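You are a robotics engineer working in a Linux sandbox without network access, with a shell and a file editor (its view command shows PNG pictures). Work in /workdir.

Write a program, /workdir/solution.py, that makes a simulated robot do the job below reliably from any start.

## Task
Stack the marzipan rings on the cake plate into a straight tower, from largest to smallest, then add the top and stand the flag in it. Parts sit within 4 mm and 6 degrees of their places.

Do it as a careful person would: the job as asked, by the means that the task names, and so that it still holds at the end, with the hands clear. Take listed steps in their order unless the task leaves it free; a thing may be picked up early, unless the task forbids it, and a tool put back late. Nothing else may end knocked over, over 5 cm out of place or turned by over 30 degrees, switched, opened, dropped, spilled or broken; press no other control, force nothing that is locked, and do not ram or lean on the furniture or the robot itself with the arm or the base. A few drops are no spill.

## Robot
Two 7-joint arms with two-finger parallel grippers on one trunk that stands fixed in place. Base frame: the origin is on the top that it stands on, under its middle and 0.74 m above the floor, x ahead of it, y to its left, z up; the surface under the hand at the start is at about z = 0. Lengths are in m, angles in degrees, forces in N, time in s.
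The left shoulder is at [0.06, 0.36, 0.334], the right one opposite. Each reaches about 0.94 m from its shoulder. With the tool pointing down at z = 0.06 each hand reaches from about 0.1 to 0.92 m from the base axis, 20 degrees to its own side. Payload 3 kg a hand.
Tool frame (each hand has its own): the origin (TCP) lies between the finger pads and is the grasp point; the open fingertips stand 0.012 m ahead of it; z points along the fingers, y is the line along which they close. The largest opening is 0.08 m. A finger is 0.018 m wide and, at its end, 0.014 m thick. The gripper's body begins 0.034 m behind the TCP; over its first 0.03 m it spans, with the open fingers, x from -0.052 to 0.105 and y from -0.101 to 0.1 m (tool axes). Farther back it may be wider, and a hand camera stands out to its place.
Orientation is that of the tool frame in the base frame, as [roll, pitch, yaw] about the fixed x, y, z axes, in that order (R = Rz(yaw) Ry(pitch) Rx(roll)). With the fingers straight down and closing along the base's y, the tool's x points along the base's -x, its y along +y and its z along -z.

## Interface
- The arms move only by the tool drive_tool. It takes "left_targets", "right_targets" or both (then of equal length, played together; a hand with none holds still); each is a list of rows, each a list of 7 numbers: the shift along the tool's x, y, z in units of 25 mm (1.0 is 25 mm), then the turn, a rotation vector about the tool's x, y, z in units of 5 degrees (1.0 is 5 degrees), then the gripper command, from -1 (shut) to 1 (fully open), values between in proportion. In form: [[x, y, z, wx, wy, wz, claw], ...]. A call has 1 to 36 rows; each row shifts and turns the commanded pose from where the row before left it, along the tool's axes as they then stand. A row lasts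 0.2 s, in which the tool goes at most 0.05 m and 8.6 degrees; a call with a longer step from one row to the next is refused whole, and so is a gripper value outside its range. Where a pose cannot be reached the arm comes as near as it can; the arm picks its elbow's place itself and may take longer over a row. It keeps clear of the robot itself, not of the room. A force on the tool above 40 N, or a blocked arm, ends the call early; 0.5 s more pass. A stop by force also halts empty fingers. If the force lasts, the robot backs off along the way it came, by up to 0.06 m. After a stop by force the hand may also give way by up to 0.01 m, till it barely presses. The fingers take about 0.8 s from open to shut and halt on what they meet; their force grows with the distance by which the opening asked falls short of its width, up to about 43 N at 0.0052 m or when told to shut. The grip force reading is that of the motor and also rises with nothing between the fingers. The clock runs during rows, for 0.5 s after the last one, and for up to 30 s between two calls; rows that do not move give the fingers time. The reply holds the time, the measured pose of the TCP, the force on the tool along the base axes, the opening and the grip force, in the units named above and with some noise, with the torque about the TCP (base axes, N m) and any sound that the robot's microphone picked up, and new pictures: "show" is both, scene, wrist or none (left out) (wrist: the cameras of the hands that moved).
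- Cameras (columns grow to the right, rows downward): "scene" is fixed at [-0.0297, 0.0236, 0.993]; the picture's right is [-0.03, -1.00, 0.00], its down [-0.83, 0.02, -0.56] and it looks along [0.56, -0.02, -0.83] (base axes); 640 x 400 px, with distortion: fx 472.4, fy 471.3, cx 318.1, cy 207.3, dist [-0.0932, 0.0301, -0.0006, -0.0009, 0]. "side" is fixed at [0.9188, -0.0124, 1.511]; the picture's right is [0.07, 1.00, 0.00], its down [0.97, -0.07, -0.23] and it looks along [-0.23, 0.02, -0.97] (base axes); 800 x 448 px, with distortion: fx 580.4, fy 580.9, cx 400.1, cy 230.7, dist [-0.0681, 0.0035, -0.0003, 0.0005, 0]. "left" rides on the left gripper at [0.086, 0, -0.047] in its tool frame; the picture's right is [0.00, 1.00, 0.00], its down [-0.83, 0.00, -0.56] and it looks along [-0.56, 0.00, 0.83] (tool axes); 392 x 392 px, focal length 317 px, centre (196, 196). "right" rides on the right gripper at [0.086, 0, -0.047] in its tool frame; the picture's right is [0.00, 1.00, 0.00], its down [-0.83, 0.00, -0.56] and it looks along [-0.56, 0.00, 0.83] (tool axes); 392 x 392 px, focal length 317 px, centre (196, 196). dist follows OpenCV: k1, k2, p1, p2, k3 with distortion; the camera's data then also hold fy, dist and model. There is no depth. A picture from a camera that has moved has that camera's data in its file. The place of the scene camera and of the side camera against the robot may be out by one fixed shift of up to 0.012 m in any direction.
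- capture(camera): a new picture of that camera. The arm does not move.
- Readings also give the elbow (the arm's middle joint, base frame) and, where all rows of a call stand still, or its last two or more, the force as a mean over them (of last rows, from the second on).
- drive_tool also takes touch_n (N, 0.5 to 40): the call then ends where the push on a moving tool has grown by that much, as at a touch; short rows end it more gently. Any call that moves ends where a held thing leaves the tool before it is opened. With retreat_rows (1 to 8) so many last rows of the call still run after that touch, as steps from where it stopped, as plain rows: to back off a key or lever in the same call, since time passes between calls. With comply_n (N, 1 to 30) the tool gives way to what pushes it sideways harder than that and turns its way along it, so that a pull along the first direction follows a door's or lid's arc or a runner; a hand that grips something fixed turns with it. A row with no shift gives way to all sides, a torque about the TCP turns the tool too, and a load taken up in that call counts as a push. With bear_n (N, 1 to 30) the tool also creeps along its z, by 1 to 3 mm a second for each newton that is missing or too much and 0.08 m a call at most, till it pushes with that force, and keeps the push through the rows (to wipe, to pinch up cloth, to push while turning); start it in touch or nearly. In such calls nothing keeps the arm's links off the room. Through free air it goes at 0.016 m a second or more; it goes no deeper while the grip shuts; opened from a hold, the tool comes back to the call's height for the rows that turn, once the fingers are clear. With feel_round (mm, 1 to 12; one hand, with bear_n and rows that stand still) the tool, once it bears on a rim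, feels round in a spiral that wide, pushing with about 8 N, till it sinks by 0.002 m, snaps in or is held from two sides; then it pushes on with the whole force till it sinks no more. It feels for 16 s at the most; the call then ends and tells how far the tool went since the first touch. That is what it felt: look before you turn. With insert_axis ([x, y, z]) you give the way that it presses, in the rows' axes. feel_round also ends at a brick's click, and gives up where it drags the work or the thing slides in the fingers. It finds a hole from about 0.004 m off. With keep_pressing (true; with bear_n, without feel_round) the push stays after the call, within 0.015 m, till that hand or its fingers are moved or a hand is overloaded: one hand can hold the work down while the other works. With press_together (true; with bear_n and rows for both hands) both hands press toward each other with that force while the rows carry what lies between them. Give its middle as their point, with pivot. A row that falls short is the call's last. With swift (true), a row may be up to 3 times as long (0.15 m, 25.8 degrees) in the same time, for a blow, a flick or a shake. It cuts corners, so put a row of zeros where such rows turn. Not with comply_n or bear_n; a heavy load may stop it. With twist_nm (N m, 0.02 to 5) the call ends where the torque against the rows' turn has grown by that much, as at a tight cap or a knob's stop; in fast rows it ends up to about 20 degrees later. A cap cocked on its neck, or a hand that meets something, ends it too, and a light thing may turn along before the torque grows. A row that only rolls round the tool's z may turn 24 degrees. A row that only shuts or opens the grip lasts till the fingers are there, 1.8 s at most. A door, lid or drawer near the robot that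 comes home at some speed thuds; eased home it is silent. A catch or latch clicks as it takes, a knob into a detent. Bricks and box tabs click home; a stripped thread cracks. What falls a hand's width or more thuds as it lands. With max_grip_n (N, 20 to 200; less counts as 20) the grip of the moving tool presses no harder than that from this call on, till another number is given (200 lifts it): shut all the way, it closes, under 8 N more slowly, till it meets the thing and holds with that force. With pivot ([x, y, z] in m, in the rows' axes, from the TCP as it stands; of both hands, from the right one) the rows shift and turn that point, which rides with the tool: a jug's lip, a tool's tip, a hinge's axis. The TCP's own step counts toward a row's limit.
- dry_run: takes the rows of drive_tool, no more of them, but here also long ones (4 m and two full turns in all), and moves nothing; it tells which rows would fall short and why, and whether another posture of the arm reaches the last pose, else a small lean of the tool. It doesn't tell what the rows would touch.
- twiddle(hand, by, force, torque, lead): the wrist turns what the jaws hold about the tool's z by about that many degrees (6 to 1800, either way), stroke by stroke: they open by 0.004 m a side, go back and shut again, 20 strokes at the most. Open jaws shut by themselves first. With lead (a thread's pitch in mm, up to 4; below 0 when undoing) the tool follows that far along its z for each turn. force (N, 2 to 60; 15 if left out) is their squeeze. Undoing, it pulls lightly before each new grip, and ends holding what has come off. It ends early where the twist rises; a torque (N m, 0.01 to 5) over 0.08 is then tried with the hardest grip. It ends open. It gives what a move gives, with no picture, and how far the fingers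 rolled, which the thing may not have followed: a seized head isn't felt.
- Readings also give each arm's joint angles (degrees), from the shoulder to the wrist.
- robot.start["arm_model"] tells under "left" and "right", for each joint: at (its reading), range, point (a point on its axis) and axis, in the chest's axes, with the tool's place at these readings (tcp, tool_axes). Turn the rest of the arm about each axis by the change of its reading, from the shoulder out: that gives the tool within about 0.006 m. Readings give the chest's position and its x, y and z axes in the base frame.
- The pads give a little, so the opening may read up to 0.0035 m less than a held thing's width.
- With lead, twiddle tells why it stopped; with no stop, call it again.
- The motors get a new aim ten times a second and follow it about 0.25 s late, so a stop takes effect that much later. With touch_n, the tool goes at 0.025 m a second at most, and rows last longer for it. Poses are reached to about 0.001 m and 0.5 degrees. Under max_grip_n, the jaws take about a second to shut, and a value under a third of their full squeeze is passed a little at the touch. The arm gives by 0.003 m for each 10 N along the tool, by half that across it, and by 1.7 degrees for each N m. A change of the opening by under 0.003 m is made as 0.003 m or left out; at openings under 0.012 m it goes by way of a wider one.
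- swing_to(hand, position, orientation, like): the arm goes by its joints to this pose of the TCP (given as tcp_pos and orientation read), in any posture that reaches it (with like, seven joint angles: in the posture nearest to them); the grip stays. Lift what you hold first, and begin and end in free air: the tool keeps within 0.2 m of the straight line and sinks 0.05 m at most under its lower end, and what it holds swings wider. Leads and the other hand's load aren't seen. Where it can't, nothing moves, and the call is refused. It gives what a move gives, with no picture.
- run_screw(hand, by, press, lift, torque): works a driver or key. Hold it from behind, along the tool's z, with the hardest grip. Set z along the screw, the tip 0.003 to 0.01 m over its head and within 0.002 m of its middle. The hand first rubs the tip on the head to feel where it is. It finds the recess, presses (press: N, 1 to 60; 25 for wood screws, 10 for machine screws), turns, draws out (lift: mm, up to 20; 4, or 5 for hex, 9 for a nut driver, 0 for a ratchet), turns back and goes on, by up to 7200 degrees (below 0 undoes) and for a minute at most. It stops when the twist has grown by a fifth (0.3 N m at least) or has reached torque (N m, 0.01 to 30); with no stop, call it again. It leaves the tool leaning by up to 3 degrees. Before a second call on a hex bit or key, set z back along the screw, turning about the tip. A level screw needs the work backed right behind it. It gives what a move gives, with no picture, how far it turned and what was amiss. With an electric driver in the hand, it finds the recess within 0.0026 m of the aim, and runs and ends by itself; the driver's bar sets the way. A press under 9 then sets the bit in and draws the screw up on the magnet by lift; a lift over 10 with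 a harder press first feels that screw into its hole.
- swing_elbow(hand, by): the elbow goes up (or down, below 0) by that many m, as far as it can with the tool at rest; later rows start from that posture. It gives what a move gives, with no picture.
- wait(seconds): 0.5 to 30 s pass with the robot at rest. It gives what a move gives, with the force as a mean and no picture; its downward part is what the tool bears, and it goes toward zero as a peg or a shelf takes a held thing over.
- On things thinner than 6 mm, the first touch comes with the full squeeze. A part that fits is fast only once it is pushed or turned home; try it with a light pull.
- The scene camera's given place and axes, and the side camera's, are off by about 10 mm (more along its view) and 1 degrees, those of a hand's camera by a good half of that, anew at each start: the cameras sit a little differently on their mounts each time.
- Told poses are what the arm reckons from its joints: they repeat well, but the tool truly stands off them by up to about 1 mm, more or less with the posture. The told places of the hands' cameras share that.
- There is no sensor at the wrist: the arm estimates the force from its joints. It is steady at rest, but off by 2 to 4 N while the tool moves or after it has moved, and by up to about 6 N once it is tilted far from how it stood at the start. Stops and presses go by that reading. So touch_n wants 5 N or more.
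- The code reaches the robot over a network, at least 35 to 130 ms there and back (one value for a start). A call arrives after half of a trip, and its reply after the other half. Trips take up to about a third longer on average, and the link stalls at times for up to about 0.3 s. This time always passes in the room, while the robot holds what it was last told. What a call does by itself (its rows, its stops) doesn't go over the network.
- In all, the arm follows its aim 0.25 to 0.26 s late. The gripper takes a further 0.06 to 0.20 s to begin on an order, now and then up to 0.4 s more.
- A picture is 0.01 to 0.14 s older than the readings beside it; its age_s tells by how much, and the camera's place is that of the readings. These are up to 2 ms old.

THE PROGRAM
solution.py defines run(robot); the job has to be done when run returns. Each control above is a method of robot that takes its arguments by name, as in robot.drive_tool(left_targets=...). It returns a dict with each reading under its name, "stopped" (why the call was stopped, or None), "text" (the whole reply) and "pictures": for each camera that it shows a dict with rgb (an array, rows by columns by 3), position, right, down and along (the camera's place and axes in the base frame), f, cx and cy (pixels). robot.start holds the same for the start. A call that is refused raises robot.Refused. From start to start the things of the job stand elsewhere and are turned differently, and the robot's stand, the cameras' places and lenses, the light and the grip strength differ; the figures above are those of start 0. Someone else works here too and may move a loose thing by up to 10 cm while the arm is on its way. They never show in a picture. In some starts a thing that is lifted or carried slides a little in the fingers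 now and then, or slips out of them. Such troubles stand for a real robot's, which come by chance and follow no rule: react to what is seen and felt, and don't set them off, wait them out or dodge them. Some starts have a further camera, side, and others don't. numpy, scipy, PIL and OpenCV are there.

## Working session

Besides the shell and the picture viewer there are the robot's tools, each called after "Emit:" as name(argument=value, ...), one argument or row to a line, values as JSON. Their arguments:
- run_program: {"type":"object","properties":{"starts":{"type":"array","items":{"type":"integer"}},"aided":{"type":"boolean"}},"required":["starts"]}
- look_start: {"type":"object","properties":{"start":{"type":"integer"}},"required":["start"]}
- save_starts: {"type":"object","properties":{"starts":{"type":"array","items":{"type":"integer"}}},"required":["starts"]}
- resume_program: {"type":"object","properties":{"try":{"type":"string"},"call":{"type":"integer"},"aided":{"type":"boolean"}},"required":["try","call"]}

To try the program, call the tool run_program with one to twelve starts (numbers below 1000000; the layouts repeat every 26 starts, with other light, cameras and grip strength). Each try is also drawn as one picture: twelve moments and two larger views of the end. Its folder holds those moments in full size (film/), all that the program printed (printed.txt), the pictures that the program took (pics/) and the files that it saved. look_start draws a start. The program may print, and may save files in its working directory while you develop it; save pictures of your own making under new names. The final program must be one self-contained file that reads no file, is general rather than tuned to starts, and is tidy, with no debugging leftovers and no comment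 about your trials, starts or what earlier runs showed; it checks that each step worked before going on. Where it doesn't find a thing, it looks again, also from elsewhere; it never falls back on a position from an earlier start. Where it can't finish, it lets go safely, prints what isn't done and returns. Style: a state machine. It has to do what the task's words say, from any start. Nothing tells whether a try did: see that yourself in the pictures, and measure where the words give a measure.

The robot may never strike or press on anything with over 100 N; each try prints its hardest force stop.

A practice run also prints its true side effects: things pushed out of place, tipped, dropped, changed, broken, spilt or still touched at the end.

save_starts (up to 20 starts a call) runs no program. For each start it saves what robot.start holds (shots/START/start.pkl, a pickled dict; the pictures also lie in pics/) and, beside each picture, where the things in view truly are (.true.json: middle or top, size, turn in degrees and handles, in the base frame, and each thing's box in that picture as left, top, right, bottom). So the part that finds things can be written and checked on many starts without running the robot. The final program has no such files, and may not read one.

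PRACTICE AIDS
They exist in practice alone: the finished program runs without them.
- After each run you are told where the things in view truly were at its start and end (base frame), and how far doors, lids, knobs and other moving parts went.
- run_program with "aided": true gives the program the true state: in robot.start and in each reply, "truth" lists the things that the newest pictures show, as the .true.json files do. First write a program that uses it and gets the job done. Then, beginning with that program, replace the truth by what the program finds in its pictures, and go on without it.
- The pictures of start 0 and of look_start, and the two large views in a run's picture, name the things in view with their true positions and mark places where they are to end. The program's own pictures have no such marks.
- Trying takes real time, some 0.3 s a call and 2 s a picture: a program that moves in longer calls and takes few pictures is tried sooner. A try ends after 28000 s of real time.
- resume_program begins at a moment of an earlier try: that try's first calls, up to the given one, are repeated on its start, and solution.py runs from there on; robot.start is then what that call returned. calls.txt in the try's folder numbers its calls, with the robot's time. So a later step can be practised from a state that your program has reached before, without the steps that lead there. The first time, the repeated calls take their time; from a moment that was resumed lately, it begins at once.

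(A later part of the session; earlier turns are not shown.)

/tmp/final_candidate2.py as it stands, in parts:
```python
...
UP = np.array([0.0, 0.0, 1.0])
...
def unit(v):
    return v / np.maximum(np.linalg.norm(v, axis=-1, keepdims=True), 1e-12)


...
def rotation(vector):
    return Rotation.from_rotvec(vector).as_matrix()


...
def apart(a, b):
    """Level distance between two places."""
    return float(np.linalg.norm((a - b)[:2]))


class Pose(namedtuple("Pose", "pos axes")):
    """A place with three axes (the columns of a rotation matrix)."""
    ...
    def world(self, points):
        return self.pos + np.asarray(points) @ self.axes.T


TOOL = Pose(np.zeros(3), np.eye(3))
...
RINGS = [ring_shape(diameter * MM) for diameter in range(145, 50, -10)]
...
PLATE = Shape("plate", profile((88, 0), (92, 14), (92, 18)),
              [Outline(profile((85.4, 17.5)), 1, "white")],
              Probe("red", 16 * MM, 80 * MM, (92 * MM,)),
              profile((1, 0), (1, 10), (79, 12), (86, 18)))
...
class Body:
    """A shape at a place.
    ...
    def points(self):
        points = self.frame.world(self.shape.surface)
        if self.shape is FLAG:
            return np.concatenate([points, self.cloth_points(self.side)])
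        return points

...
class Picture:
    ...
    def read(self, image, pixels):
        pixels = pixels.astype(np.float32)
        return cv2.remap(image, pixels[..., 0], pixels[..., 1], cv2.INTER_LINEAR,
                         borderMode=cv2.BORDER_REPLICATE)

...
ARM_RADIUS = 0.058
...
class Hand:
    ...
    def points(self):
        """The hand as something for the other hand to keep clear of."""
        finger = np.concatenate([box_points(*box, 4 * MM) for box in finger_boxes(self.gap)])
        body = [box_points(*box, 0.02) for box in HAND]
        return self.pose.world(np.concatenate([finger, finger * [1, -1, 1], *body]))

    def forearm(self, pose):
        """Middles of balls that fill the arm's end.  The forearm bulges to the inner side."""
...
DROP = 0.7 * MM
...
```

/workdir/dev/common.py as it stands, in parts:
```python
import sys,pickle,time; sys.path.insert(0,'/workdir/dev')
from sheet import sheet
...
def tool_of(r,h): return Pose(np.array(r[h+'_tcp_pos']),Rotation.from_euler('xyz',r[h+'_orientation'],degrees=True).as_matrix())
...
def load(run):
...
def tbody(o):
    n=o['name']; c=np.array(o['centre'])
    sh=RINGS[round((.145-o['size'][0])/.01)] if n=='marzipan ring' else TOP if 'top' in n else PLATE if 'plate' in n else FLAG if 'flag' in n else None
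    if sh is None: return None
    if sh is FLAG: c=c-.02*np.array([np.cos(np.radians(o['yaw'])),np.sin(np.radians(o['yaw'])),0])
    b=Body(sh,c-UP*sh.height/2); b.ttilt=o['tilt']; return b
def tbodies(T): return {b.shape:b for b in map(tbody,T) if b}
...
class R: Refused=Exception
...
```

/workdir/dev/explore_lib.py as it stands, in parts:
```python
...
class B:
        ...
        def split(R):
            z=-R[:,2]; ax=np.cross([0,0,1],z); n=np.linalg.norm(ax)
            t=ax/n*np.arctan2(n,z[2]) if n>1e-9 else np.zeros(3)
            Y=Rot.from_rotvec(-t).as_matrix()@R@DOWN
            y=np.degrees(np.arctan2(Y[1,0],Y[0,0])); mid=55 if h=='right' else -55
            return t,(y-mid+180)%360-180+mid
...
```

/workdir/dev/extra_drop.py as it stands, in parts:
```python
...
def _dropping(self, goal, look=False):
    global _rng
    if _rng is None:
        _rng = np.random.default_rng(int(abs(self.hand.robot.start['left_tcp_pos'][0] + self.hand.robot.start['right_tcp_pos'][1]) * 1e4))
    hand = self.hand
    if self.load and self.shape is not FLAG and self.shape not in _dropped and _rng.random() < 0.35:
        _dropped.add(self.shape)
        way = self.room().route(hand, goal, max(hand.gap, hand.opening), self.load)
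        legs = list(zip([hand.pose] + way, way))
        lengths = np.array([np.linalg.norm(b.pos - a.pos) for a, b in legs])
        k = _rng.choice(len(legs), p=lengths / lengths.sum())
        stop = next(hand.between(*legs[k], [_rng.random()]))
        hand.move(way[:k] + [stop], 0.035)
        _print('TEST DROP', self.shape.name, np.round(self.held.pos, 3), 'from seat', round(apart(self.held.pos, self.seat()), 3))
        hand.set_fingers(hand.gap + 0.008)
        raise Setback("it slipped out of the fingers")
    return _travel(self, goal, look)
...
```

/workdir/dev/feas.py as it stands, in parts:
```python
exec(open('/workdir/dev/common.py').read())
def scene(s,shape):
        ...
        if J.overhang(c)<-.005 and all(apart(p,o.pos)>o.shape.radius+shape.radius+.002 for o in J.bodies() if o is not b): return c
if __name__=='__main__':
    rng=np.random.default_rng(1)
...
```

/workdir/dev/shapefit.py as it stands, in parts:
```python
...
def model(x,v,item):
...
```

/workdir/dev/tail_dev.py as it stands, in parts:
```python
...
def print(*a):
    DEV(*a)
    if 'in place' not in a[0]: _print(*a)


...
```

View /workdir/runs/044_start1021/film.png

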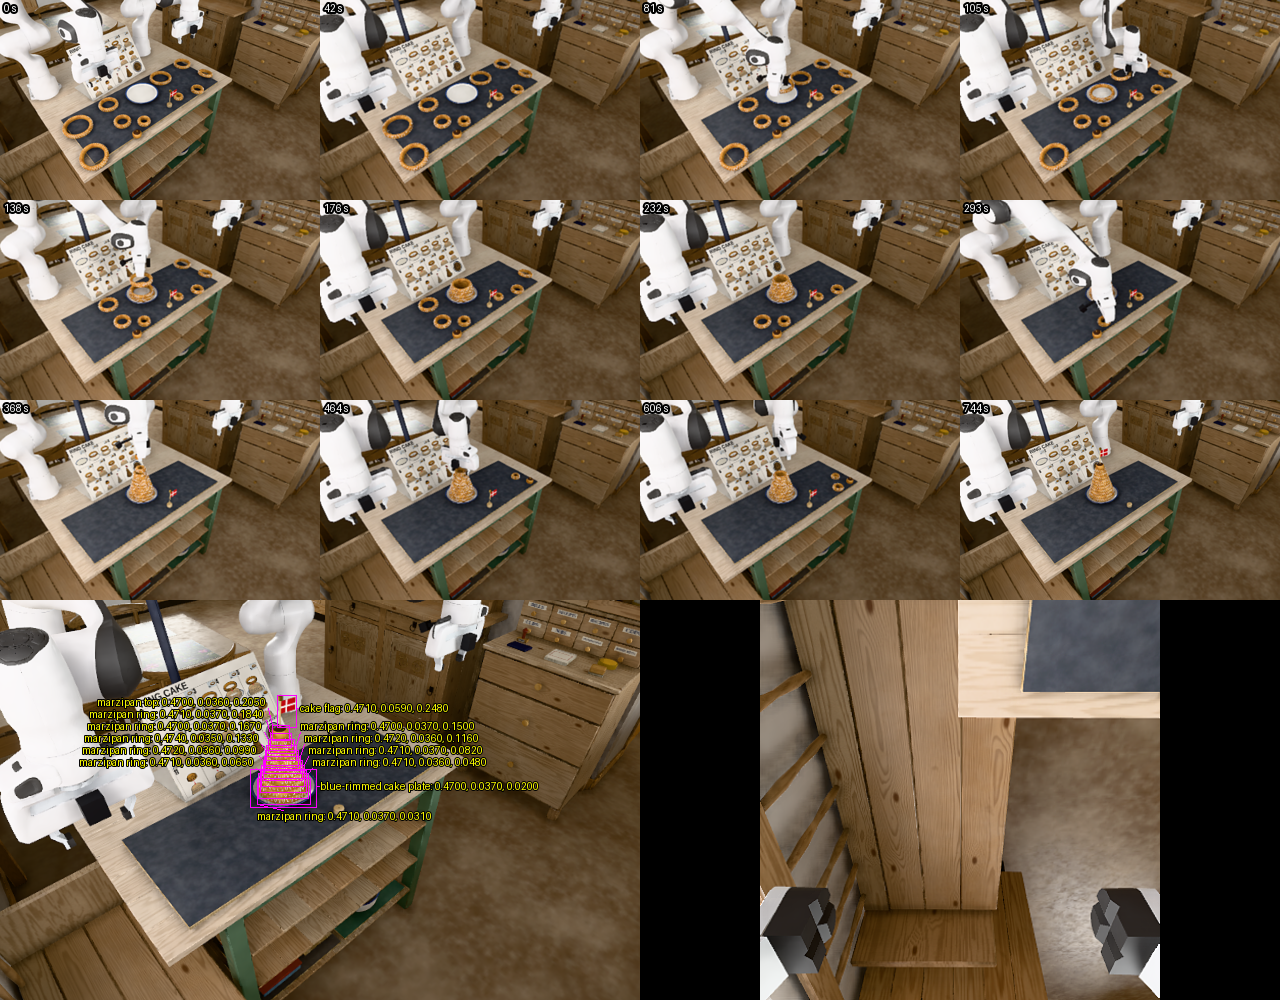

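```bash
cd /workdir && cat > /tmp/pp.py <<'EOF'
import sys,cv2,glob,numpy as np,json
run=sys.argv[1]; ns=list(map(int,sys.argv[3:])); cols=int(sys.argv[2])
ims=[]
for n in ns:
    f=glob.glob(f'/workdir/runs/{run}/pics/{n:03d}_*.png')[0]
    im=cv2.imread(f); j=json.load(open(f[:-3]+'json'))
    cv2.putText(im,f'{n} z{j["position"][2]:.3f}',(4,14),0,.5,(0,255,255),1); ims.append(im)
while len(ims)%cols: ims.append(ims[0]*0)
cv2.imwrite('/workdir/v/pp.png',np.vstack([np.hstack(ims[i:i+cols]) for i in range(0,len(ims),cols)]))
EOF
python3 /tmp/pp.py 044_start1021 4 154 155 160 169 170 174 183 185 189 190 191 192
```

```text
(no output)
```

View /workdir/v/pp.png

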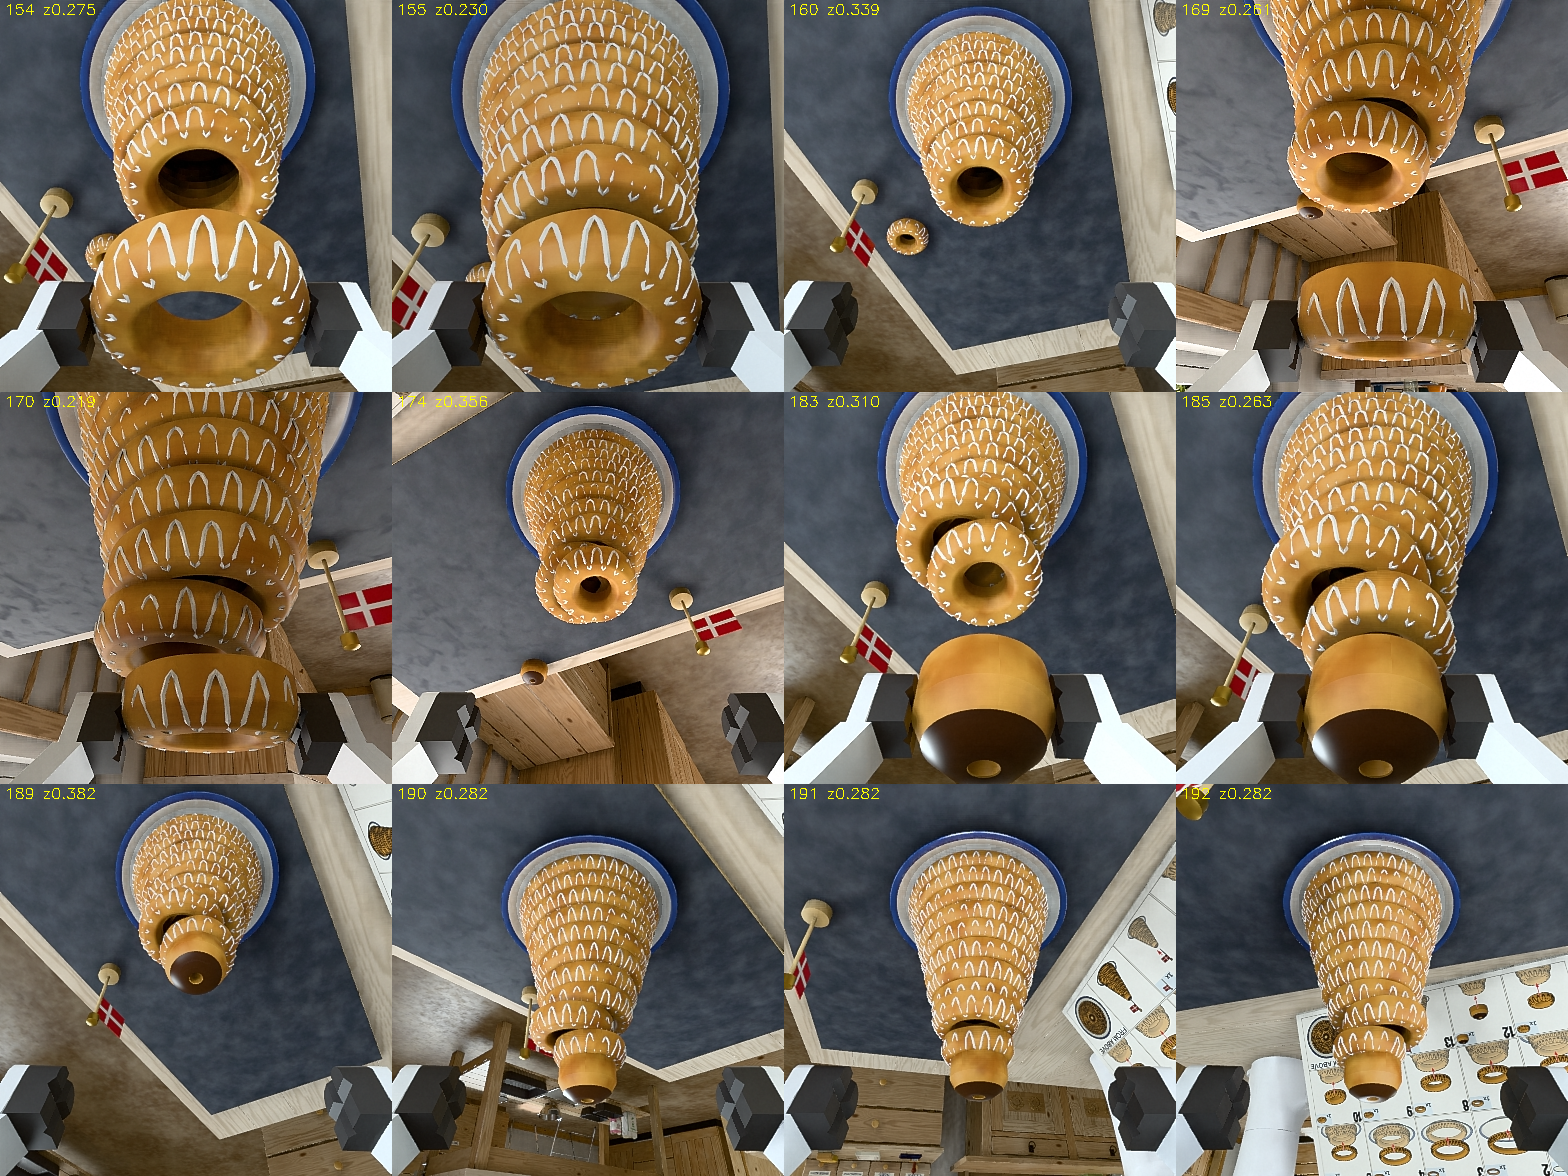

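```bash
cd /workdir && python3 /tmp/pp.py 044_start1021 3 160 162 163 164 167 169; python3 - <<'EOF'
import json,glob,numpy as np
np.set_printoptions(precision=3,suppress=True)
from scipy.spatial.transform import Rotation
M=np.array([[0,1,0],[-.829,0,-.559],[-.559,0,.829]]).T
for n in (155,160,162,163,164,167,169,170,174):
    f=glob.glob(f'/workdir/runs/044_start1021/pics/{n}_*.json')[0]; j=json.load(open(f))
    A=np.array([j['right'],j['down'],j['along']]).T@M.T
    print(n,f[-10:-5],np.array(j['position'])-A@[.086,0,-.047],Rotation.from_matrix(A).as_euler('xyz',degrees=True).round())
EOF
sed -n 122,140p runs/044_start1021/calls.txt | tr '\n' ';'
```

```text
155 right [0.47  0.036 0.184] [ 180.    0. -110.]
160 right [0.458 0.008 0.292] [ 180.    0. -110.]
162 _left [0.616 0.198 0.135] [180.   1. 111.]
163 _left [0.606 0.177 0.073] [-180.   21.  171.]
164 _left [0.624 0.173 0.03 ] [-180.   21.  171.]
167 _left [0.624 0.173 0.03 ] [-180.   21.  171.]
169 _left [0.468 0.041 0.249] [-180.   21.  155.]
170 _left [0.468 0.04  0.206] [-180.   21.  155.]
174 _left [0.442 0.052 0.31 ] [-180.    0.  155.]
122 297.7 s capture;123 299.3 s drive_tool;124 303.4 s drive_tool;125 305.3 s drive_tool;126 306.8 s drive_tool;127 308.2 s drive_tool;128 309.8 s drive_tool;129 311.4 s drive_tool;130 316.9 s drive_tool;131 320.2 s drive_tool;132 325.4 s drive_tool;133 328.5 s drive_tool;134 330.1 s drive_tool;135 330.2 s capture;136 331.9 s drive_tool;137 336.0 s drive_tool;138 337.9 s drive_tool;139 339.3 s drive_tool;140 340.7 s drive_tool;
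```

View /workdir/v/pp.png

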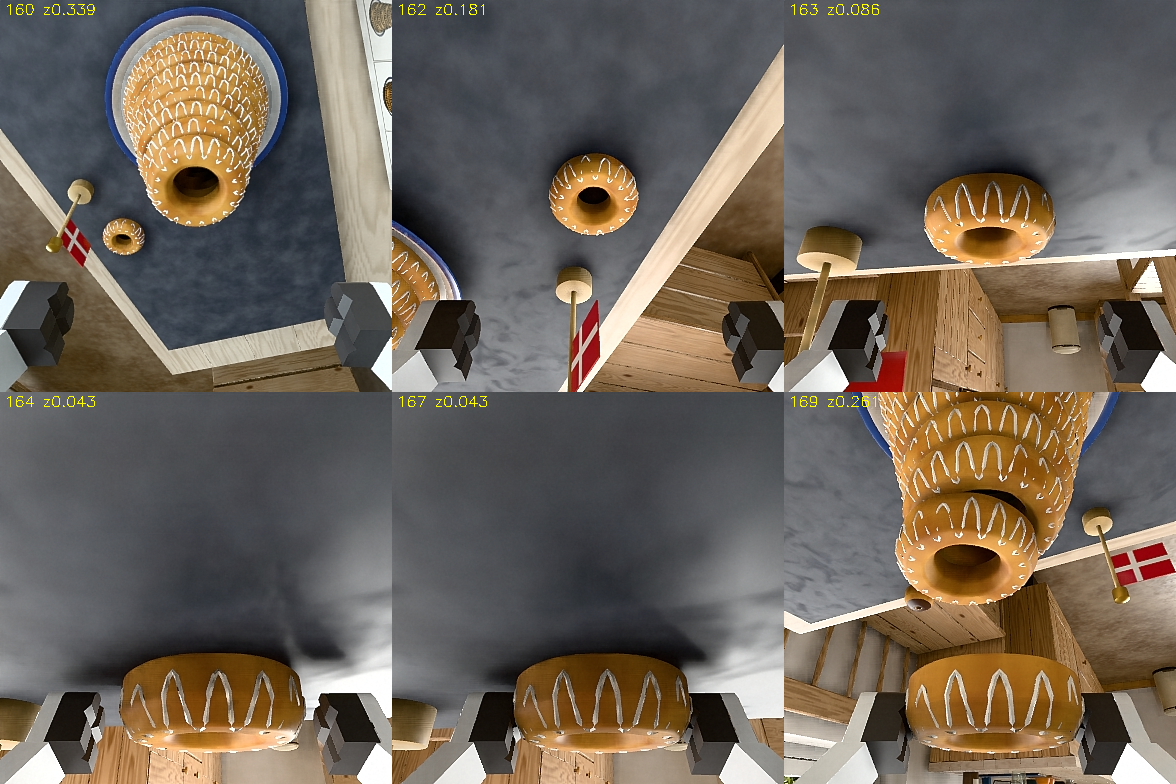

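```bash
cd /workdir && cat > solution.py <<'EOF'
def run(robot):
    s = robot.start
    print({k: s[k] for k in s if k.startswith('left_') and k[5:8] in ('tcp', 'ori', 'joi', 'elb')})
EOF
```

```text
(no output)
```

Emit:
resume_program(
  try="044_start1021",
  call=133,
)

```text
start 1021: the program ran to its end; ended at 329 s after 0 calls; force stops 0; side effects: rc ring7 is still touched; picture: runs/046_start1021/film.png
truly, at the start (base frame, m): blue-rimmed cake plate middle [0.47, 0.037, 0.02], turned 90.0 degrees; marzipan ring middle [0.454, -0.348, 0.02], turned -129.0 degrees; marzipan ring middle [0.425, 0.222, 0.02], turned 90.0 degrees; marzipan ring middle [0.656, -0.376, 0.018], turned -25.0 degrees; marzipan ring middle [0.4, 0.446, 0.02], turned 143.0 degrees; marzipan ring middle [0.418, -0.151, 0.02], turned -169.0 degrees; marzipan ring middle [0.579, 0.472, 0.018], turned -65.0 degrees; marzipan ring middle [0.571, -0.168, 0.02], turned 90.0 degrees; marzipan ring middle [0.652, 0.303, 0.02], turned -99.0 degrees; marzipan ring middle [0.641, -0.087, 0.02], turned 90.0 degrees; marzipan ring middle [0.625, 0.173, 0.02], turned 90.0 degrees; marzipan top middle [0.683, -0.164, 0.024], turned -176.0 degrees; cake flag middle [0.64, 0.109, 0.064], turned 90.0 degrees; cake board middle [0.515, 0.037, 0.013], turned 90.0 degrees; ring cake leaflet middle [0.203, 0.005, 0.133], turned 96.0 degrees
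truly, at the end (base frame, m): blue-rimmed cake plate middle [0.47, 0.037, 0.02], turned 90.0 degrees; marzipan ring middle [0.471, 0.037, 0.031], turned -129.0 degrees; marzipan ring middle [0.471, 0.036, 0.048], turned 104.0 degrees; marzipan ring middle [0.47, 0.036, 0.065], turned -25.0 degrees; marzipan ring middle [0.47, 0.038, 0.082], turned 142.0 degrees; marzipan ring middle [0.47, 0.037, 0.099], turned -167.0 degrees; marzipan ring middle [0.47, 0.037, 0.115], turned -64.0 degrees; marzipan ring middle [0.472, 0.036, 0.132], turned 90.0 degrees; marzipan ring middle [0.471, 0.035, 0.149], turned -100.0 degrees; marzipan ring middle [0.476, 0.024, 0.166], turned 90.0 degrees; marzipan ring middle [0.625, 0.173, 0.02], turned 90.0 degrees; marzipan top middle [0.683, -0.164, 0.024], turned -176.0 degrees; cake flag middle [0.64, 0.109, 0.064], turned 90.0 degrees; cake board middle [0.515, 0.037, 0.013], turned 90.0 degrees; ring cake leaflet middle [0.203, 0.005, 0.133], turned 96.0 degrees
{'left_tcp_pos': [0.6228, 0.1726, 0.0281], 'left_orientation': [-179.6, 20.9, 170.6], 'left_joint angles': [29.2, 37.5, -5.5, 126.1, 28.1, -4.1, -12.4], 'left_elbow': [0.289, 0.2409, 0.5349]}
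```

```bash
cd /workdir && cat > /tmp/arm.py <<'EOF'
import sys; sys.path.insert(0,'/workdir/dev')
exec(open('/workdir/dev/common.py').read())
np.set_printoptions(precision=3,suppress=True)
def fk(H,q):
    link=TOOL; P=[];A=[]
    for pivot,axis,angle in zip(H.pivots,H.model['axis'],np.radians(np.subtract(q,H.model['at']))):
        pivot,axis=link.world(pivot),link.axes@axis; P.append(pivot);A.append(axis)
        spin=rotation(angle*axis); link=Pose(pivot+spin@(link.pos-pivot),spin@link.axes)
    return np.array(P),np.array(A)
if __name__=='__main__':
    st,log=pickle.load(open('/workdir/runs/045_start1021/log.pkl','rb'))
    ro=R(); ro.start=st
    for name in ('left','right'):
        H=Hand(ro,name); print(name,H.model['range']); P,A=fk(H,H.model['at']); print(H.model['at']); print(P[3:],A[3:],sep='\n')
    H=Hand(ro,'left')
    P,A=fk(H,[29.2, 37.5, -5.5, 126.1, 28.1, -4.1, -12.4]); print(P,A,sep='\n')
    pose=Pose(np.array([0.6228, 0.1726, 0.0281]),Rotation.from_euler('xyz',[-179.6, 20.9, 170.6],degrees=True).as_matrix())
    print('model',H.forearm(pose))
    ring=Body(RINGS[8],[.476,.024,.158]).points()
    print(np.linalg.norm(ring[:,None]-H.forearm(pose),axis=-1).min(0)-ARM_RADIUS)
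    ring0=Body(RINGS[8],[.47,.037,.158]).points()
    print(np.linalg.norm(ring0[:,None]-H.forearm(pose),axis=-1).min(0)-ARM_RADIUS)
    for s in (1,-1):
        for a in (.06,.07,.08,.09): print(s,a,np.linalg.norm(ring-(P[5]+s*a*A[5]),axis=1).min().round(3),end='; ')
EOF
python3 /tmp/arm.py
```

```text
left [[-164.0, 164.0], [-99.0, 99.0], [-164.0, 164.0], [6.0, 174.0], [-164.0, 164.0], [-33.0, 179.0], [-209.0, 119.0]]
[4.84, -8.72, 2.02, 134.66, 0.72, 54.21, 6.8]
[[0.093 0.354 0.659]
 [0.45  0.312 0.5  ]
 [0.45  0.312 0.5  ]
 [0.537 0.302 0.393]]
[[ 0.119  0.993  0.005]
 [-0.804  0.093  0.587]
 [ 0.112  0.994 -0.005]
 [ 0.003  0.004  1.   ]]
right [[-164.0, 164.0], [-99.0, 99.0], [-164.0, 164.0], [6.0, 174.0], [-164.0, 164.0], [-33.0, 179.0], [-209.0, 119.0]]
[5.63, -6.05, 12.22, 136.83, 1.76, 49.02, 16.68]
[[ 0.105 -0.338  0.657]
 [ 0.434 -0.237  0.468]
 [ 0.434 -0.237  0.468]
 [ 0.518 -0.212  0.361]]
[[-0.305  0.952 -0.022]
 [ 0.724  0.217 -0.655]
 [-0.286  0.958  0.001]
 [ 0.001  0.001 -1.   ]]
[[0.06  0.36  0.334]
 [0.06  0.36  0.334]
 [0.228 0.266 0.585]
 [0.289 0.241 0.535]
 [0.468 0.18  0.191]
 [0.468 0.18  0.191]
 [0.588 0.179 0.121]]
[[ 0.     0.    -1.   ]
 [ 0.488  0.873  0.   ]
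 [-0.531  0.297 -0.793]
 [ 0.419  0.906  0.058]
 [-0.282  0.069  0.957]
 [-0.037  0.996 -0.082]
 [-0.349  0.064  0.935]]
model [[0.55  0.186 0.221]
 [0.474 0.217 0.191]
 [0.449 0.151 0.186]
 [0.422 0.235 0.234]
 [0.401 0.178 0.23 ]
 [0.36  0.224 0.276]]
[0.097 0.104 0.041 0.138 0.094 0.168]
[0.089 0.091 0.028 0.125 0.081 0.155]
1 0.06 0.185; 1 0.07 0.195; 1 0.08 0.205; 1 0.09 0.214; -1 0.06 0.07; -1 0.07 0.061; -1 0.08 0.052; -1 0.09 0.044; 
```

```bash
cd /workdir && ls runs/046_start1021/film/ && python3 -c "
import cv2,glob
f=sorted(glob.glob('/workdir/runs/046_start1021/film/*'))
for x in f[-3:]: print(x,cv2.imread(x).shape)
im=cv2.imread('/workdir/runs/046_start1021/film.png'); print(im.shape)
cv2.imwrite('/workdir/v/a.png',cv2.resize(im[-400:,:640][20:320,100:500],None,fx=2.5,fy=2.5,interpolation=cv2.INTER_CUBIC))"
```

```text
00_0s.png
01_17s.png
02_52s.png
03_81s.png
04_99s.png
05_121s.png
06_144s.png
07_176s.png
08_206s.png
09_248s.png
10_293s.png
11_329s.png
/workdir/runs/046_start1021/film/09_248s.png (400, 640, 3)
/workdir/runs/046_start1021/film/10_293s.png (400, 640, 3)
/workdir/runs/046_start1021/film/11_329s.png (400, 640, 3)
(1000, 1280, 3)
```

```bash
cd /workdir && cat > /tmp/armset.py <<'EOF'
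import sys; sys.path.insert(0,'/tmp')
exec(open('/tmp/arm.py').read().split("if __name__")[0])
from multiprocessing import Pool
def one(run):
    try: st,log=pickle.load(open(f'/workdir/runs/{run}/log.pkl','rb'))
    except Exception: return []
    ro=R(); ro.start=st; Hs={n:Hand(ro,n) for n in ('left','right')}; out=[]; last={}
    for tag,r in log:
        for n,H in Hs.items():
            if n+'_tcp_pos' not in r: continue
            pose=tool_of(r,n)
            if n in last and np.linalg.norm(pose.pos-last[n])<.003: continue
            last[n]=pose.pos
            P,A=fk(H,r[n+'_joint angles'])
            sn=r['snap']; tall=[(s,a,b) for s,a,b in sn['bodies'] if a[2]>.06 or s=='flag']
            out.append((run,sn['n'],tag,n,H.shoulder,pose.pos,pose.axes,r[n+'_joint angles'],P,A,tall))
    return out
runs=[os.path.basename(d) for d in sorted(glob.glob('/workdir/runs/0[2-4]*_start*')) if os.path.exists(d+'/log.pkl')]
with Pool(4) as P: A=sum(P.map(one,runs),[])
print(len(runs),len(A)); pickle.dump(A,open('/tmp/armset.pkl','wb'))
EOF
python3 /tmp/armset.py; cat > /tmp/arm2.py <<'EOF'
exec(open('/tmp/arm.py').read().split("if __name__")[0])
D=pickle.load(open('/tmp/armset.pkl','rb'))
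st,log=pickle.load(open('/workdir/runs/045_start1021/log.pkl','rb')); ro=R(); ro.start=st; Hs={n:Hand(ro,n) for n in ('left','right')}
T=[]
for run,n,tag,h,sh,pos,ax,q,P,A,tall in D:
    H=Hs[h]; H.shoulder=sh; pose=Pose(pos,ax); M=H.forearm(pose)
    if abs(q[2])>50 or 'turn_over' in tag: continue
    true=P[5]-H.side*.07*A[5]
    line=unit(P[5]-sh); sw=np.degrees(np.arcsin(unit(P[3]-sh-((P[3]-sh)@line)*line)@unit(np.cross(line,UP))))*H.side
    inward=H.side*unit(np.cross(unit(sh-M[1]),ax[:,2]))
    T.append((q[5],q[4]*H.side,sw,np.linalg.norm(true-M[2])*1000,(true-M[2])@inward*1000,(true-M[2])[2]*1000,pos[2]))
T=np.array(T)
np.set_printoptions(precision=0)
for lo,hi in ((-40,0),(0,10),(10,20),(20,30),(30,40),(40,60),(60,180)):
    m=(T[:,0]>=lo)&(T[:,0]<hi)
    if m.any(): print(lo,hi,m.sum(),'q5',np.percentile(T[m,1],[1,50,99]),'swing',np.percentile(T[m,2],[1,50,99]),'err',np.percentile(T[m,3],[50,90,99,100]),'inward',np.percentile(T[m,4],[1,50,90,99,100]),'z',np.percentile(T[m,5],[0,1,50]))
EOF
python3 /tmp/arm2.py
```

```text
94 11957
-40 0 2 q5 [-33.  22.  76.] swing [-8. -5. -2.] err [ 86. 113. 119. 120.] inward [32. 36. 39. 39. 39.] z [ 8.  8. 14.]
0 10 149 q5 [-64.   2.  51.] swing [-14.   0.   6.] err [15. 64. 93. 98.] inward [-30.   8.  37.  42.  43.] z [-7. -6.  0.]
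10 20 973 q5 [-58.   1.  74.] swing [-9. -1.  6.] err [  9.  42. 110. 189.] inward [-25.   1.  27.  42.  43.] z [-4. -2.  0.]
20 30 1469 q5 [-26.   4.  68.] swing [-9. -1. 12.] err [ 11.  34.  90. 109.] inward [-20.  -1.  22.  42.  43.] z [-5. -2.  0.]
30 40 2992 q5 [-26.   2.  36.] swing [-13.  -1.  13.] err [  7.  22.  50. 104.] inward [-24.  -1.  13.  31.  43.] z [-6. -1.  0.]
40 60 3613 q5 [-25.   0.  29.] swing [-14.  -0.  13.] err [ 5. 18. 40. 93.] inward [-19.  -0.  10.  26.  43.] z [-2. -1.  0.]
60 180 2677 q5 [-45.   0.  38.] swing [-12.   1.  15.] err [ 6. 23. 83. 97.] inward [-34.   2.  10.  41.  43.] z [-5. -3.  0.]
```

```bash
cd /workdir && cat > /tmp/poses.py <<'EOF'
import json,glob,numpy as np,sys,os
np.set_printoptions(precision=3,suppress=True)
from scipy.spatial.transform import Rotation
M=np.array([[0,1,0],[-.829,0,-.559],[-.559,0,.829]]).T
for f in sorted(glob.glob(f'/workdir/runs/{sys.argv[1]}/pics/*.json')):
    n=int(os.path.basename(f)[:3])
    if n<int(sys.argv[2]) or 'true' in f: continue
    j=json.load(open(f)); A=np.array([j['right'],j['down'],j['along']]).T@M.T
    print(n,f[-10:-5].strip('_')[0],np.array(j['position'])-A@[.086,0,-.047],Rotation.from_matrix(A).as_euler('xyz',degrees=True).round()[1:],end=' | ')
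EOF
python3 /tmp/poses.py 044_start1015 185; echo; awk '$1>150{printf "%s:%s:%s ", $1,$2,substr($4,1,1)}' runs/044_start1015/calls.txt
```

```text
185 r [ 0.711 -0.165  0.14 ] [   0. -120.] | 186 r [ 0.724 -0.14   0.07 ] [   0. -120.] | 188 r [ 0.724 -0.141  0.026] [   0. -120.] | 190 r [ 0.724 -0.141  0.026] [   0. -120.] | 192 r [ 0.513 -0.004  0.227] [   0. -120.] | 193 r [ 0.513 -0.005  0.183] [   0. -120.] | 197 r [ 0.498 -0.031  0.292] [  -0. -120.] | 200 l [0.671 0.166 0.135] [-0. 70.] | 201 l [0.654 0.144 0.074] [  8. 160.] | 203 l [0.637 0.151 0.136] [  0. 160.] | 204 l [0.673 0.222 0.073] [  0. 120.] | 205 l [0.673 0.223 0.028] [  0. 120.] | 208 l [0.673 0.222 0.028] [  0. 120.] | 210 l [ 0.515 -0.005  0.246] [  0. 120.] | 211 l [ 0.515 -0.005  0.203] [  0. 120.] | 215 l [0.499 0.023 0.309] [  0. 120.] | 217 r [ 0.741 -0.062  0.13 ] [  0. -80.] | 218 r [ 0.744 -0.055  0.068] [   2. -143.] | 220 r [ 0.737 -0.045  0.025] [   1. -143.] | 223 r [ 0.512 -0.007  0.264] [  21. -137.] | 224 r [ 0.511 -0.009  0.22 ] [  21. -137.] | 228 r [ 0.489 -0.029  0.335] [   0. -137.] | 229 r [ 0.531 -0.034  0.335] [  0. -57.] | 230 r [ 0.519 -0.026  0.316] [  0. -80.] | 231 r [ 0.515 -0.005  0.251] [  0. -80.] | 233 r [ 0.515 -0.005  0.206] [  0. -80.] | 236 r [ 0.514 -0.007  0.262] [  0. -80.] | 237 r [ 0.514 -0.006  0.217] [  1. -80.] | 241 r [ 0.519 -0.04   0.335] [  0. -80.] | 242 r [ 0.419 -0.099  0.263] [  18. -135.] | 243 r [ 0.547 -0.134  0.263] [ 18. -75.] | 244 r [ 0.622 -0.083  0.263] [ 18. -35.] | 248 l [0.67  0.085 0.201] [ -0. 110.] | 249 l [0.685 0.051 0.16 ] [  1. 110.] | 250 l [0.685 0.049 0.114] [  1. 110.] | 253 l [ 0.516 -0.005  0.353] [  0. 110.] | 254 l [ 0.515 -0.006  0.334] [ -0. 110.] | 256 l [ 0.515 -0.006  0.3  ] [ -0. 110.] | 258 l [ 0.516 -0.007  0.3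  ] [ -0. 110.] | 261 l [0.496 0.048 0.412] [  0. 110.] | 263 l [0.564 0.023 0.412] [ 0. 30.] | 
151:409.2:d 152:411.1:d 153:414.1:d 154:416.5:d 155:416.6:c 156:418.3:d 157:422.6:d 158:424.4:d 159:425.8:d 160:427.2:d 161:428.7:d 162:430.4:d 163:434.7:d 164:439.0:d 165:444.6:d 166:447.3:d 167:449.6:d 168:453.5:d 169:456.5:d 170:459.0:d 171:459.0:c 172:460.7:d 173:465.3:d 174:467.1:d 175:468.6:d 176:470.4:d 177:472.0:d 178:473.6:d 179:477.3:d 180:481.3:d 181:484.9:d 182:487.9:d 183:490.2:d 184:491.7:d 185:496.1:d 186:498.0:d 187:499.4:d 188:500.8:d 189:502.3:d 190:504.2:d 191:507.7:d 192:510.4:d 193:512.4:d 194:515.5:d 195:517.9:d 196:519.5:d 197:520.9:d 198:522.7:d 199:524.1:d 200:525.5:d 201:527.0:d 202:528.9:d 203:532.2:d 204:535.7:d 205:538.4:d 206:545.6:d 207:547.9:s 208:551.2:d 209:553.0:d 210:556.1:d 211:558.5:d 212:560.1:d 213:566.1:d 214:567.6:d 215:570.0:d 216:570.1:c 217:571.1:d 218:571.2:c 219:572.6:d 220:574.1:d 221:576.0:d 222:579.6:d 223:585.1:d 
```

```bash
cd /workdir && python3 /tmp/pp.py 044_start1015 4 197 210 215 223 228 229 230 241 242 243 244 263
```

```text
(no output)
```

View /workdir/v/pp.png

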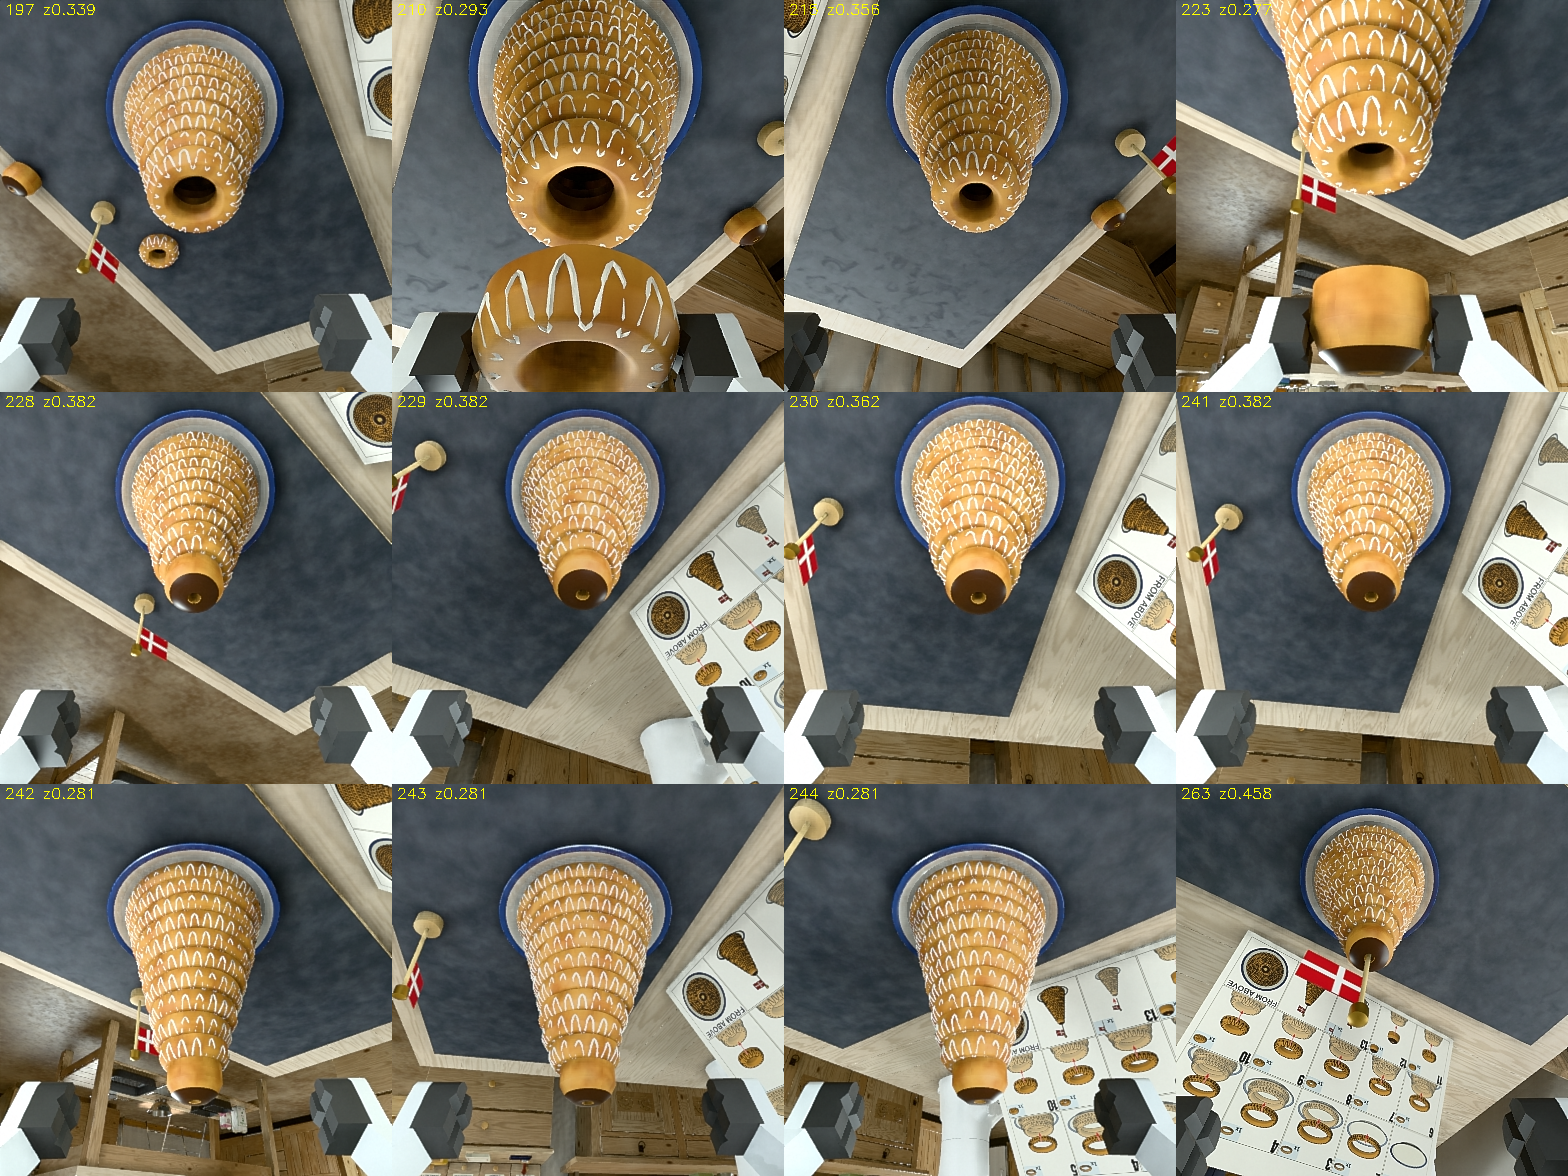

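Emit:
resume_program(
  try="044_start1015",
  call=183,
)

```text
start 1015: the program ran to its end; ended at 490 s after 0 calls; force stops 0; side effects: rc top is still touched; picture: runs/047_start1015/film.png
truly, at the start (base frame, m): blue-rimmed cake plate middle [0.515, -0.005, 0.02], turned 91.0 degrees; marzipan ring middle [0.481, -0.44, 0.019], turned 3.0 degrees; marzipan ring middle [0.468, 0.18, 0.02], turned 91.0 degrees; marzipan ring middle [0.674, -0.332, 0.02], turned -6.0 degrees; marzipan ring middle [0.366, 0.354, 0.017], turned 123.0 degrees; marzipan ring middle [0.492, -0.193, 0.02], turned -168.0 degrees; marzipan ring middle [0.645, 0.381, 0.02], turned 84.0 degrees; marzipan ring middle [0.617, -0.209, 0.02], turned 91.0 degrees; marzipan ring middle [0.617, 0.262, 0.02], turned 33.0 degrees; marzipan ring middle [0.725, -0.142, 0.02], turned -7.0 degrees; marzipan ring middle [0.66, 0.142, 0.02], turned 165.0 degrees; marzipan top middle [0.739, -0.043, 0.021], turned -67.0 degrees; cake flag middle [0.684, 0.068, 0.064], turned 91.0 degrees; cake board middle [0.56, -0.004, 0.013], turned 91.0 degrees; ring cake leaflet middle [0.246, -0.084, 0.133], turned 86.0 degrees
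truly, at the end (base frame, m): blue-rimmed cake plate middle [0.515, -0.005, 0.02], turned 91.0 degrees; marzipan ring middle [0.515, -0.005, 0.031], turned -13.0 degrees; marzipan ring middle [0.514, -0.005, 0.048], turned 105.0 degrees; marzipan ring middle [0.515, -0.005, 0.065], turned -6.0 degrees; marzipan ring middle [0.514, -0.004, 0.082], turned 115.0 degrees; marzipan ring middle [0.514, -0.005, 0.099], turned -167.0 degrees; marzipan ring middle [0.515, -0.005, 0.116], turned 84.0 degrees; marzipan ring middle [0.515, -0.005, 0.133], turned 91.0 degrees; marzipan ring middle [0.517, -0.004, 0.15], turned 35.0 degrees; marzipan ring middle [0.518, -0.005, 0.167], turned -6.0 degrees; marzipan ring middle [0.515, -0.004, 0.184], turned 167.0 degrees; marzipan top middle [0.74, -0.042, 0.02], turned -67.0 degrees; cake flag middle [0.684, 0.068, 0.064], turned 91.0 degrees; cake board middle [0.56, -0.004, 0.013], turned 91.0 degrees
{'left_tcp_pos': [0.6611, 0.4597, 0.3341], 'left_orientation': [180.0, 0.4, 179.9], 'left_joint angles': [22.8, 12.4, -34.8, 104.9, 7.9, 64.8, -14.8], 'left_elbow': [0.2021, 0.3511, 0.6279]}
```

```bash
cd /workdir && cat > /tmp/creep.py <<'EOF'
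import sys; sys.path.insert(0,'/workdir/dev')
exec(open('/workdir/dev/common.py').read())
from multiprocessing import Pool
def one(run):
    try: st,log=pickle.load(open(f'/workdir/runs/{run}/log.pkl','rb'))
    except Exception: return [],[]
    txt=open(f'/workdir/runs/{run}/dev.txt').read()
    if 'TEST DROP' in txt: return [],[]
    last={}; plate=None; out=[]; first={}; 
    for tag,r in log:
        T=tbodies(r.get('truth') or []); sn=r['snap']
        if PLATE in T: plate=T[PLATE].pos
        if plate is None: continue
        cur=tag.split(' ',1)[1]
        for s,b in T.items():
            if s in RINGS and apart(b.pos,plate)<.02 and abs(b.pos[2]-.0225-.017*RINGS.index(s))<.003 and not(sn['load'] and sn['load'][0]==s.name):
                d=(b.pos-plate)[:2]*1000
                if s in last and s.name!=cur and np.linalg.norm(d-last[s][0])>1.5:
                    out.append(f"{run[:3]}:{run.split('start')[1]} {s.name[:3]} {last[s][0]}->{d} [{last[s][1]}..{sn['n']}] {last[s][2].split('/')[0]}..{tag}")
                last[s]=(d,sn['n'],tag)
                if s.name==cur or s not in first: first[s]=d
    return out,[(RINGS.index(s),*first[s],*last[s][0]) for s in last]
runs=[os.path.basename(d) for d in sorted(glob.glob('/workdir/runs/0[2-4]*_start*')) if os.path.exists(d+'/log.pkl')]
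with Pool(4) as P: A=P.map(one,runs)
for o,_ in A:
    for l in o: print(l)
F=np.array(sum((f for _,f in A),[])); print(len(F))
for k in range(10):
    m=F[:,0]==k; print(k,m.sum(),'placed',np.percentile(np.hypot(*F[m,1:3].T),[50,90,100]),'end',np.percentile(np.hypot(*F[m,3:].T),[50,90,100]),'drift',(F[m,3:]-F[m,1:3]).mean(0))
EOF
python3 /tmp/creep.py | cut -c1-170
```

```text
multiprocessing.pool.RemoteTraceback: 
"""
Traceback (most recent call last):
  File "/tmp/creep.py", line 11, in one
    T=tbodies(r.get('truth') or []); sn=r['snap']
  File "<string>", line 28, in tbodies
  File "<string>", line 27, in tbody
KeyError: 'tilt'
"""

The above exception was the direct cause of the following exception:

Traceback (most recent call last):
  File "/tmp/creep.py", line 24, in <module>
    with Pool(4) as P: A=P.map(one,runs)
                         ~~~~~^^^^^^^^^^
KeyError: 'tilt'
```

```bash
cd /workdir && sed -i "s/b.ttilt=o\['tilt'\]/b.ttilt=o.get('tilt',0)/" dev/common.py && python3 /tmp/creep.py | cut -c1-150 > /tmp/creep.txt; wc -l /tmp/creep.txt; tail -11 /tmp/creep.txt; head -n -11 /tmp/creep.txt | grep -v -E "^02[67]:75|^02[01]:" | head -60
```

```text
22 /tmp/creep.txt
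683
0 78 placed [1.   1.41 4.12] end [1.   1.41 4.12] drift [0. 0.]
1 72 placed [1.   1.41 2.83] end [1.   1.41 2.83] drift [ 0.   -0.03]
2 72 placed [1.   1.41 2.24] end [1.   1.41 2.24] drift [ 0.1  -0.03]
3 71 placed [1.   2.   3.16] end [1. 2. 3.] drift [0.18 0.01]
4 69 placed [1.   1.41 2.24] end [1.   1.41 2.  ] drift [ 0.13 -0.07]
5 68 placed [1.   1.41 3.  ] end [1.   1.59 3.  ] drift [0.15 0.  ]
6 66 placed [1.   1.41 2.24] end [1.   2.   3.16] drift [ 0.45 -0.11]
7 65 placed [ 1.   2.  11.4] end [ 1.    2.24 11.4 ] drift [ 0.35 -0.09]
8 62 placed [ 1.    1.94 11.31] end [ 1.    2.   11.31] drift [ 0.24 -0.  ]
9 60 placed [1.   1.41 5.39] end [1.   2.24 5.39] drift [0.25 0.02]
022:52 55  [ 1. -1.]->[ 3. -1.] [189..190] set_down..set_down/put/shift_load top
022:52 65  [ 3. -1.]->[ 5. -1.] [190..191] set_down..set_down/put/let_go top
022:52 55  [ 3. -1.]->[ 5. -1.] [190..191] set_down..set_down/put/let_go top
024:65 55  [0. 1.]->[ 1. -1.] [270..271] set_down..set_down/put/shift_load flag
026:70 75  [-1.  0.]->[1. 0.] [142..143] set_down..set_down/put/let_go 55 mm ring
026:73 125 [ 1. -1.]->[-1. -1.] [59..60] carry..recover 115 mm ring
038:97 55  [0. 0.]->[-1.  2.] [166..167] set_down..set_down/lower/shift_load flag
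```

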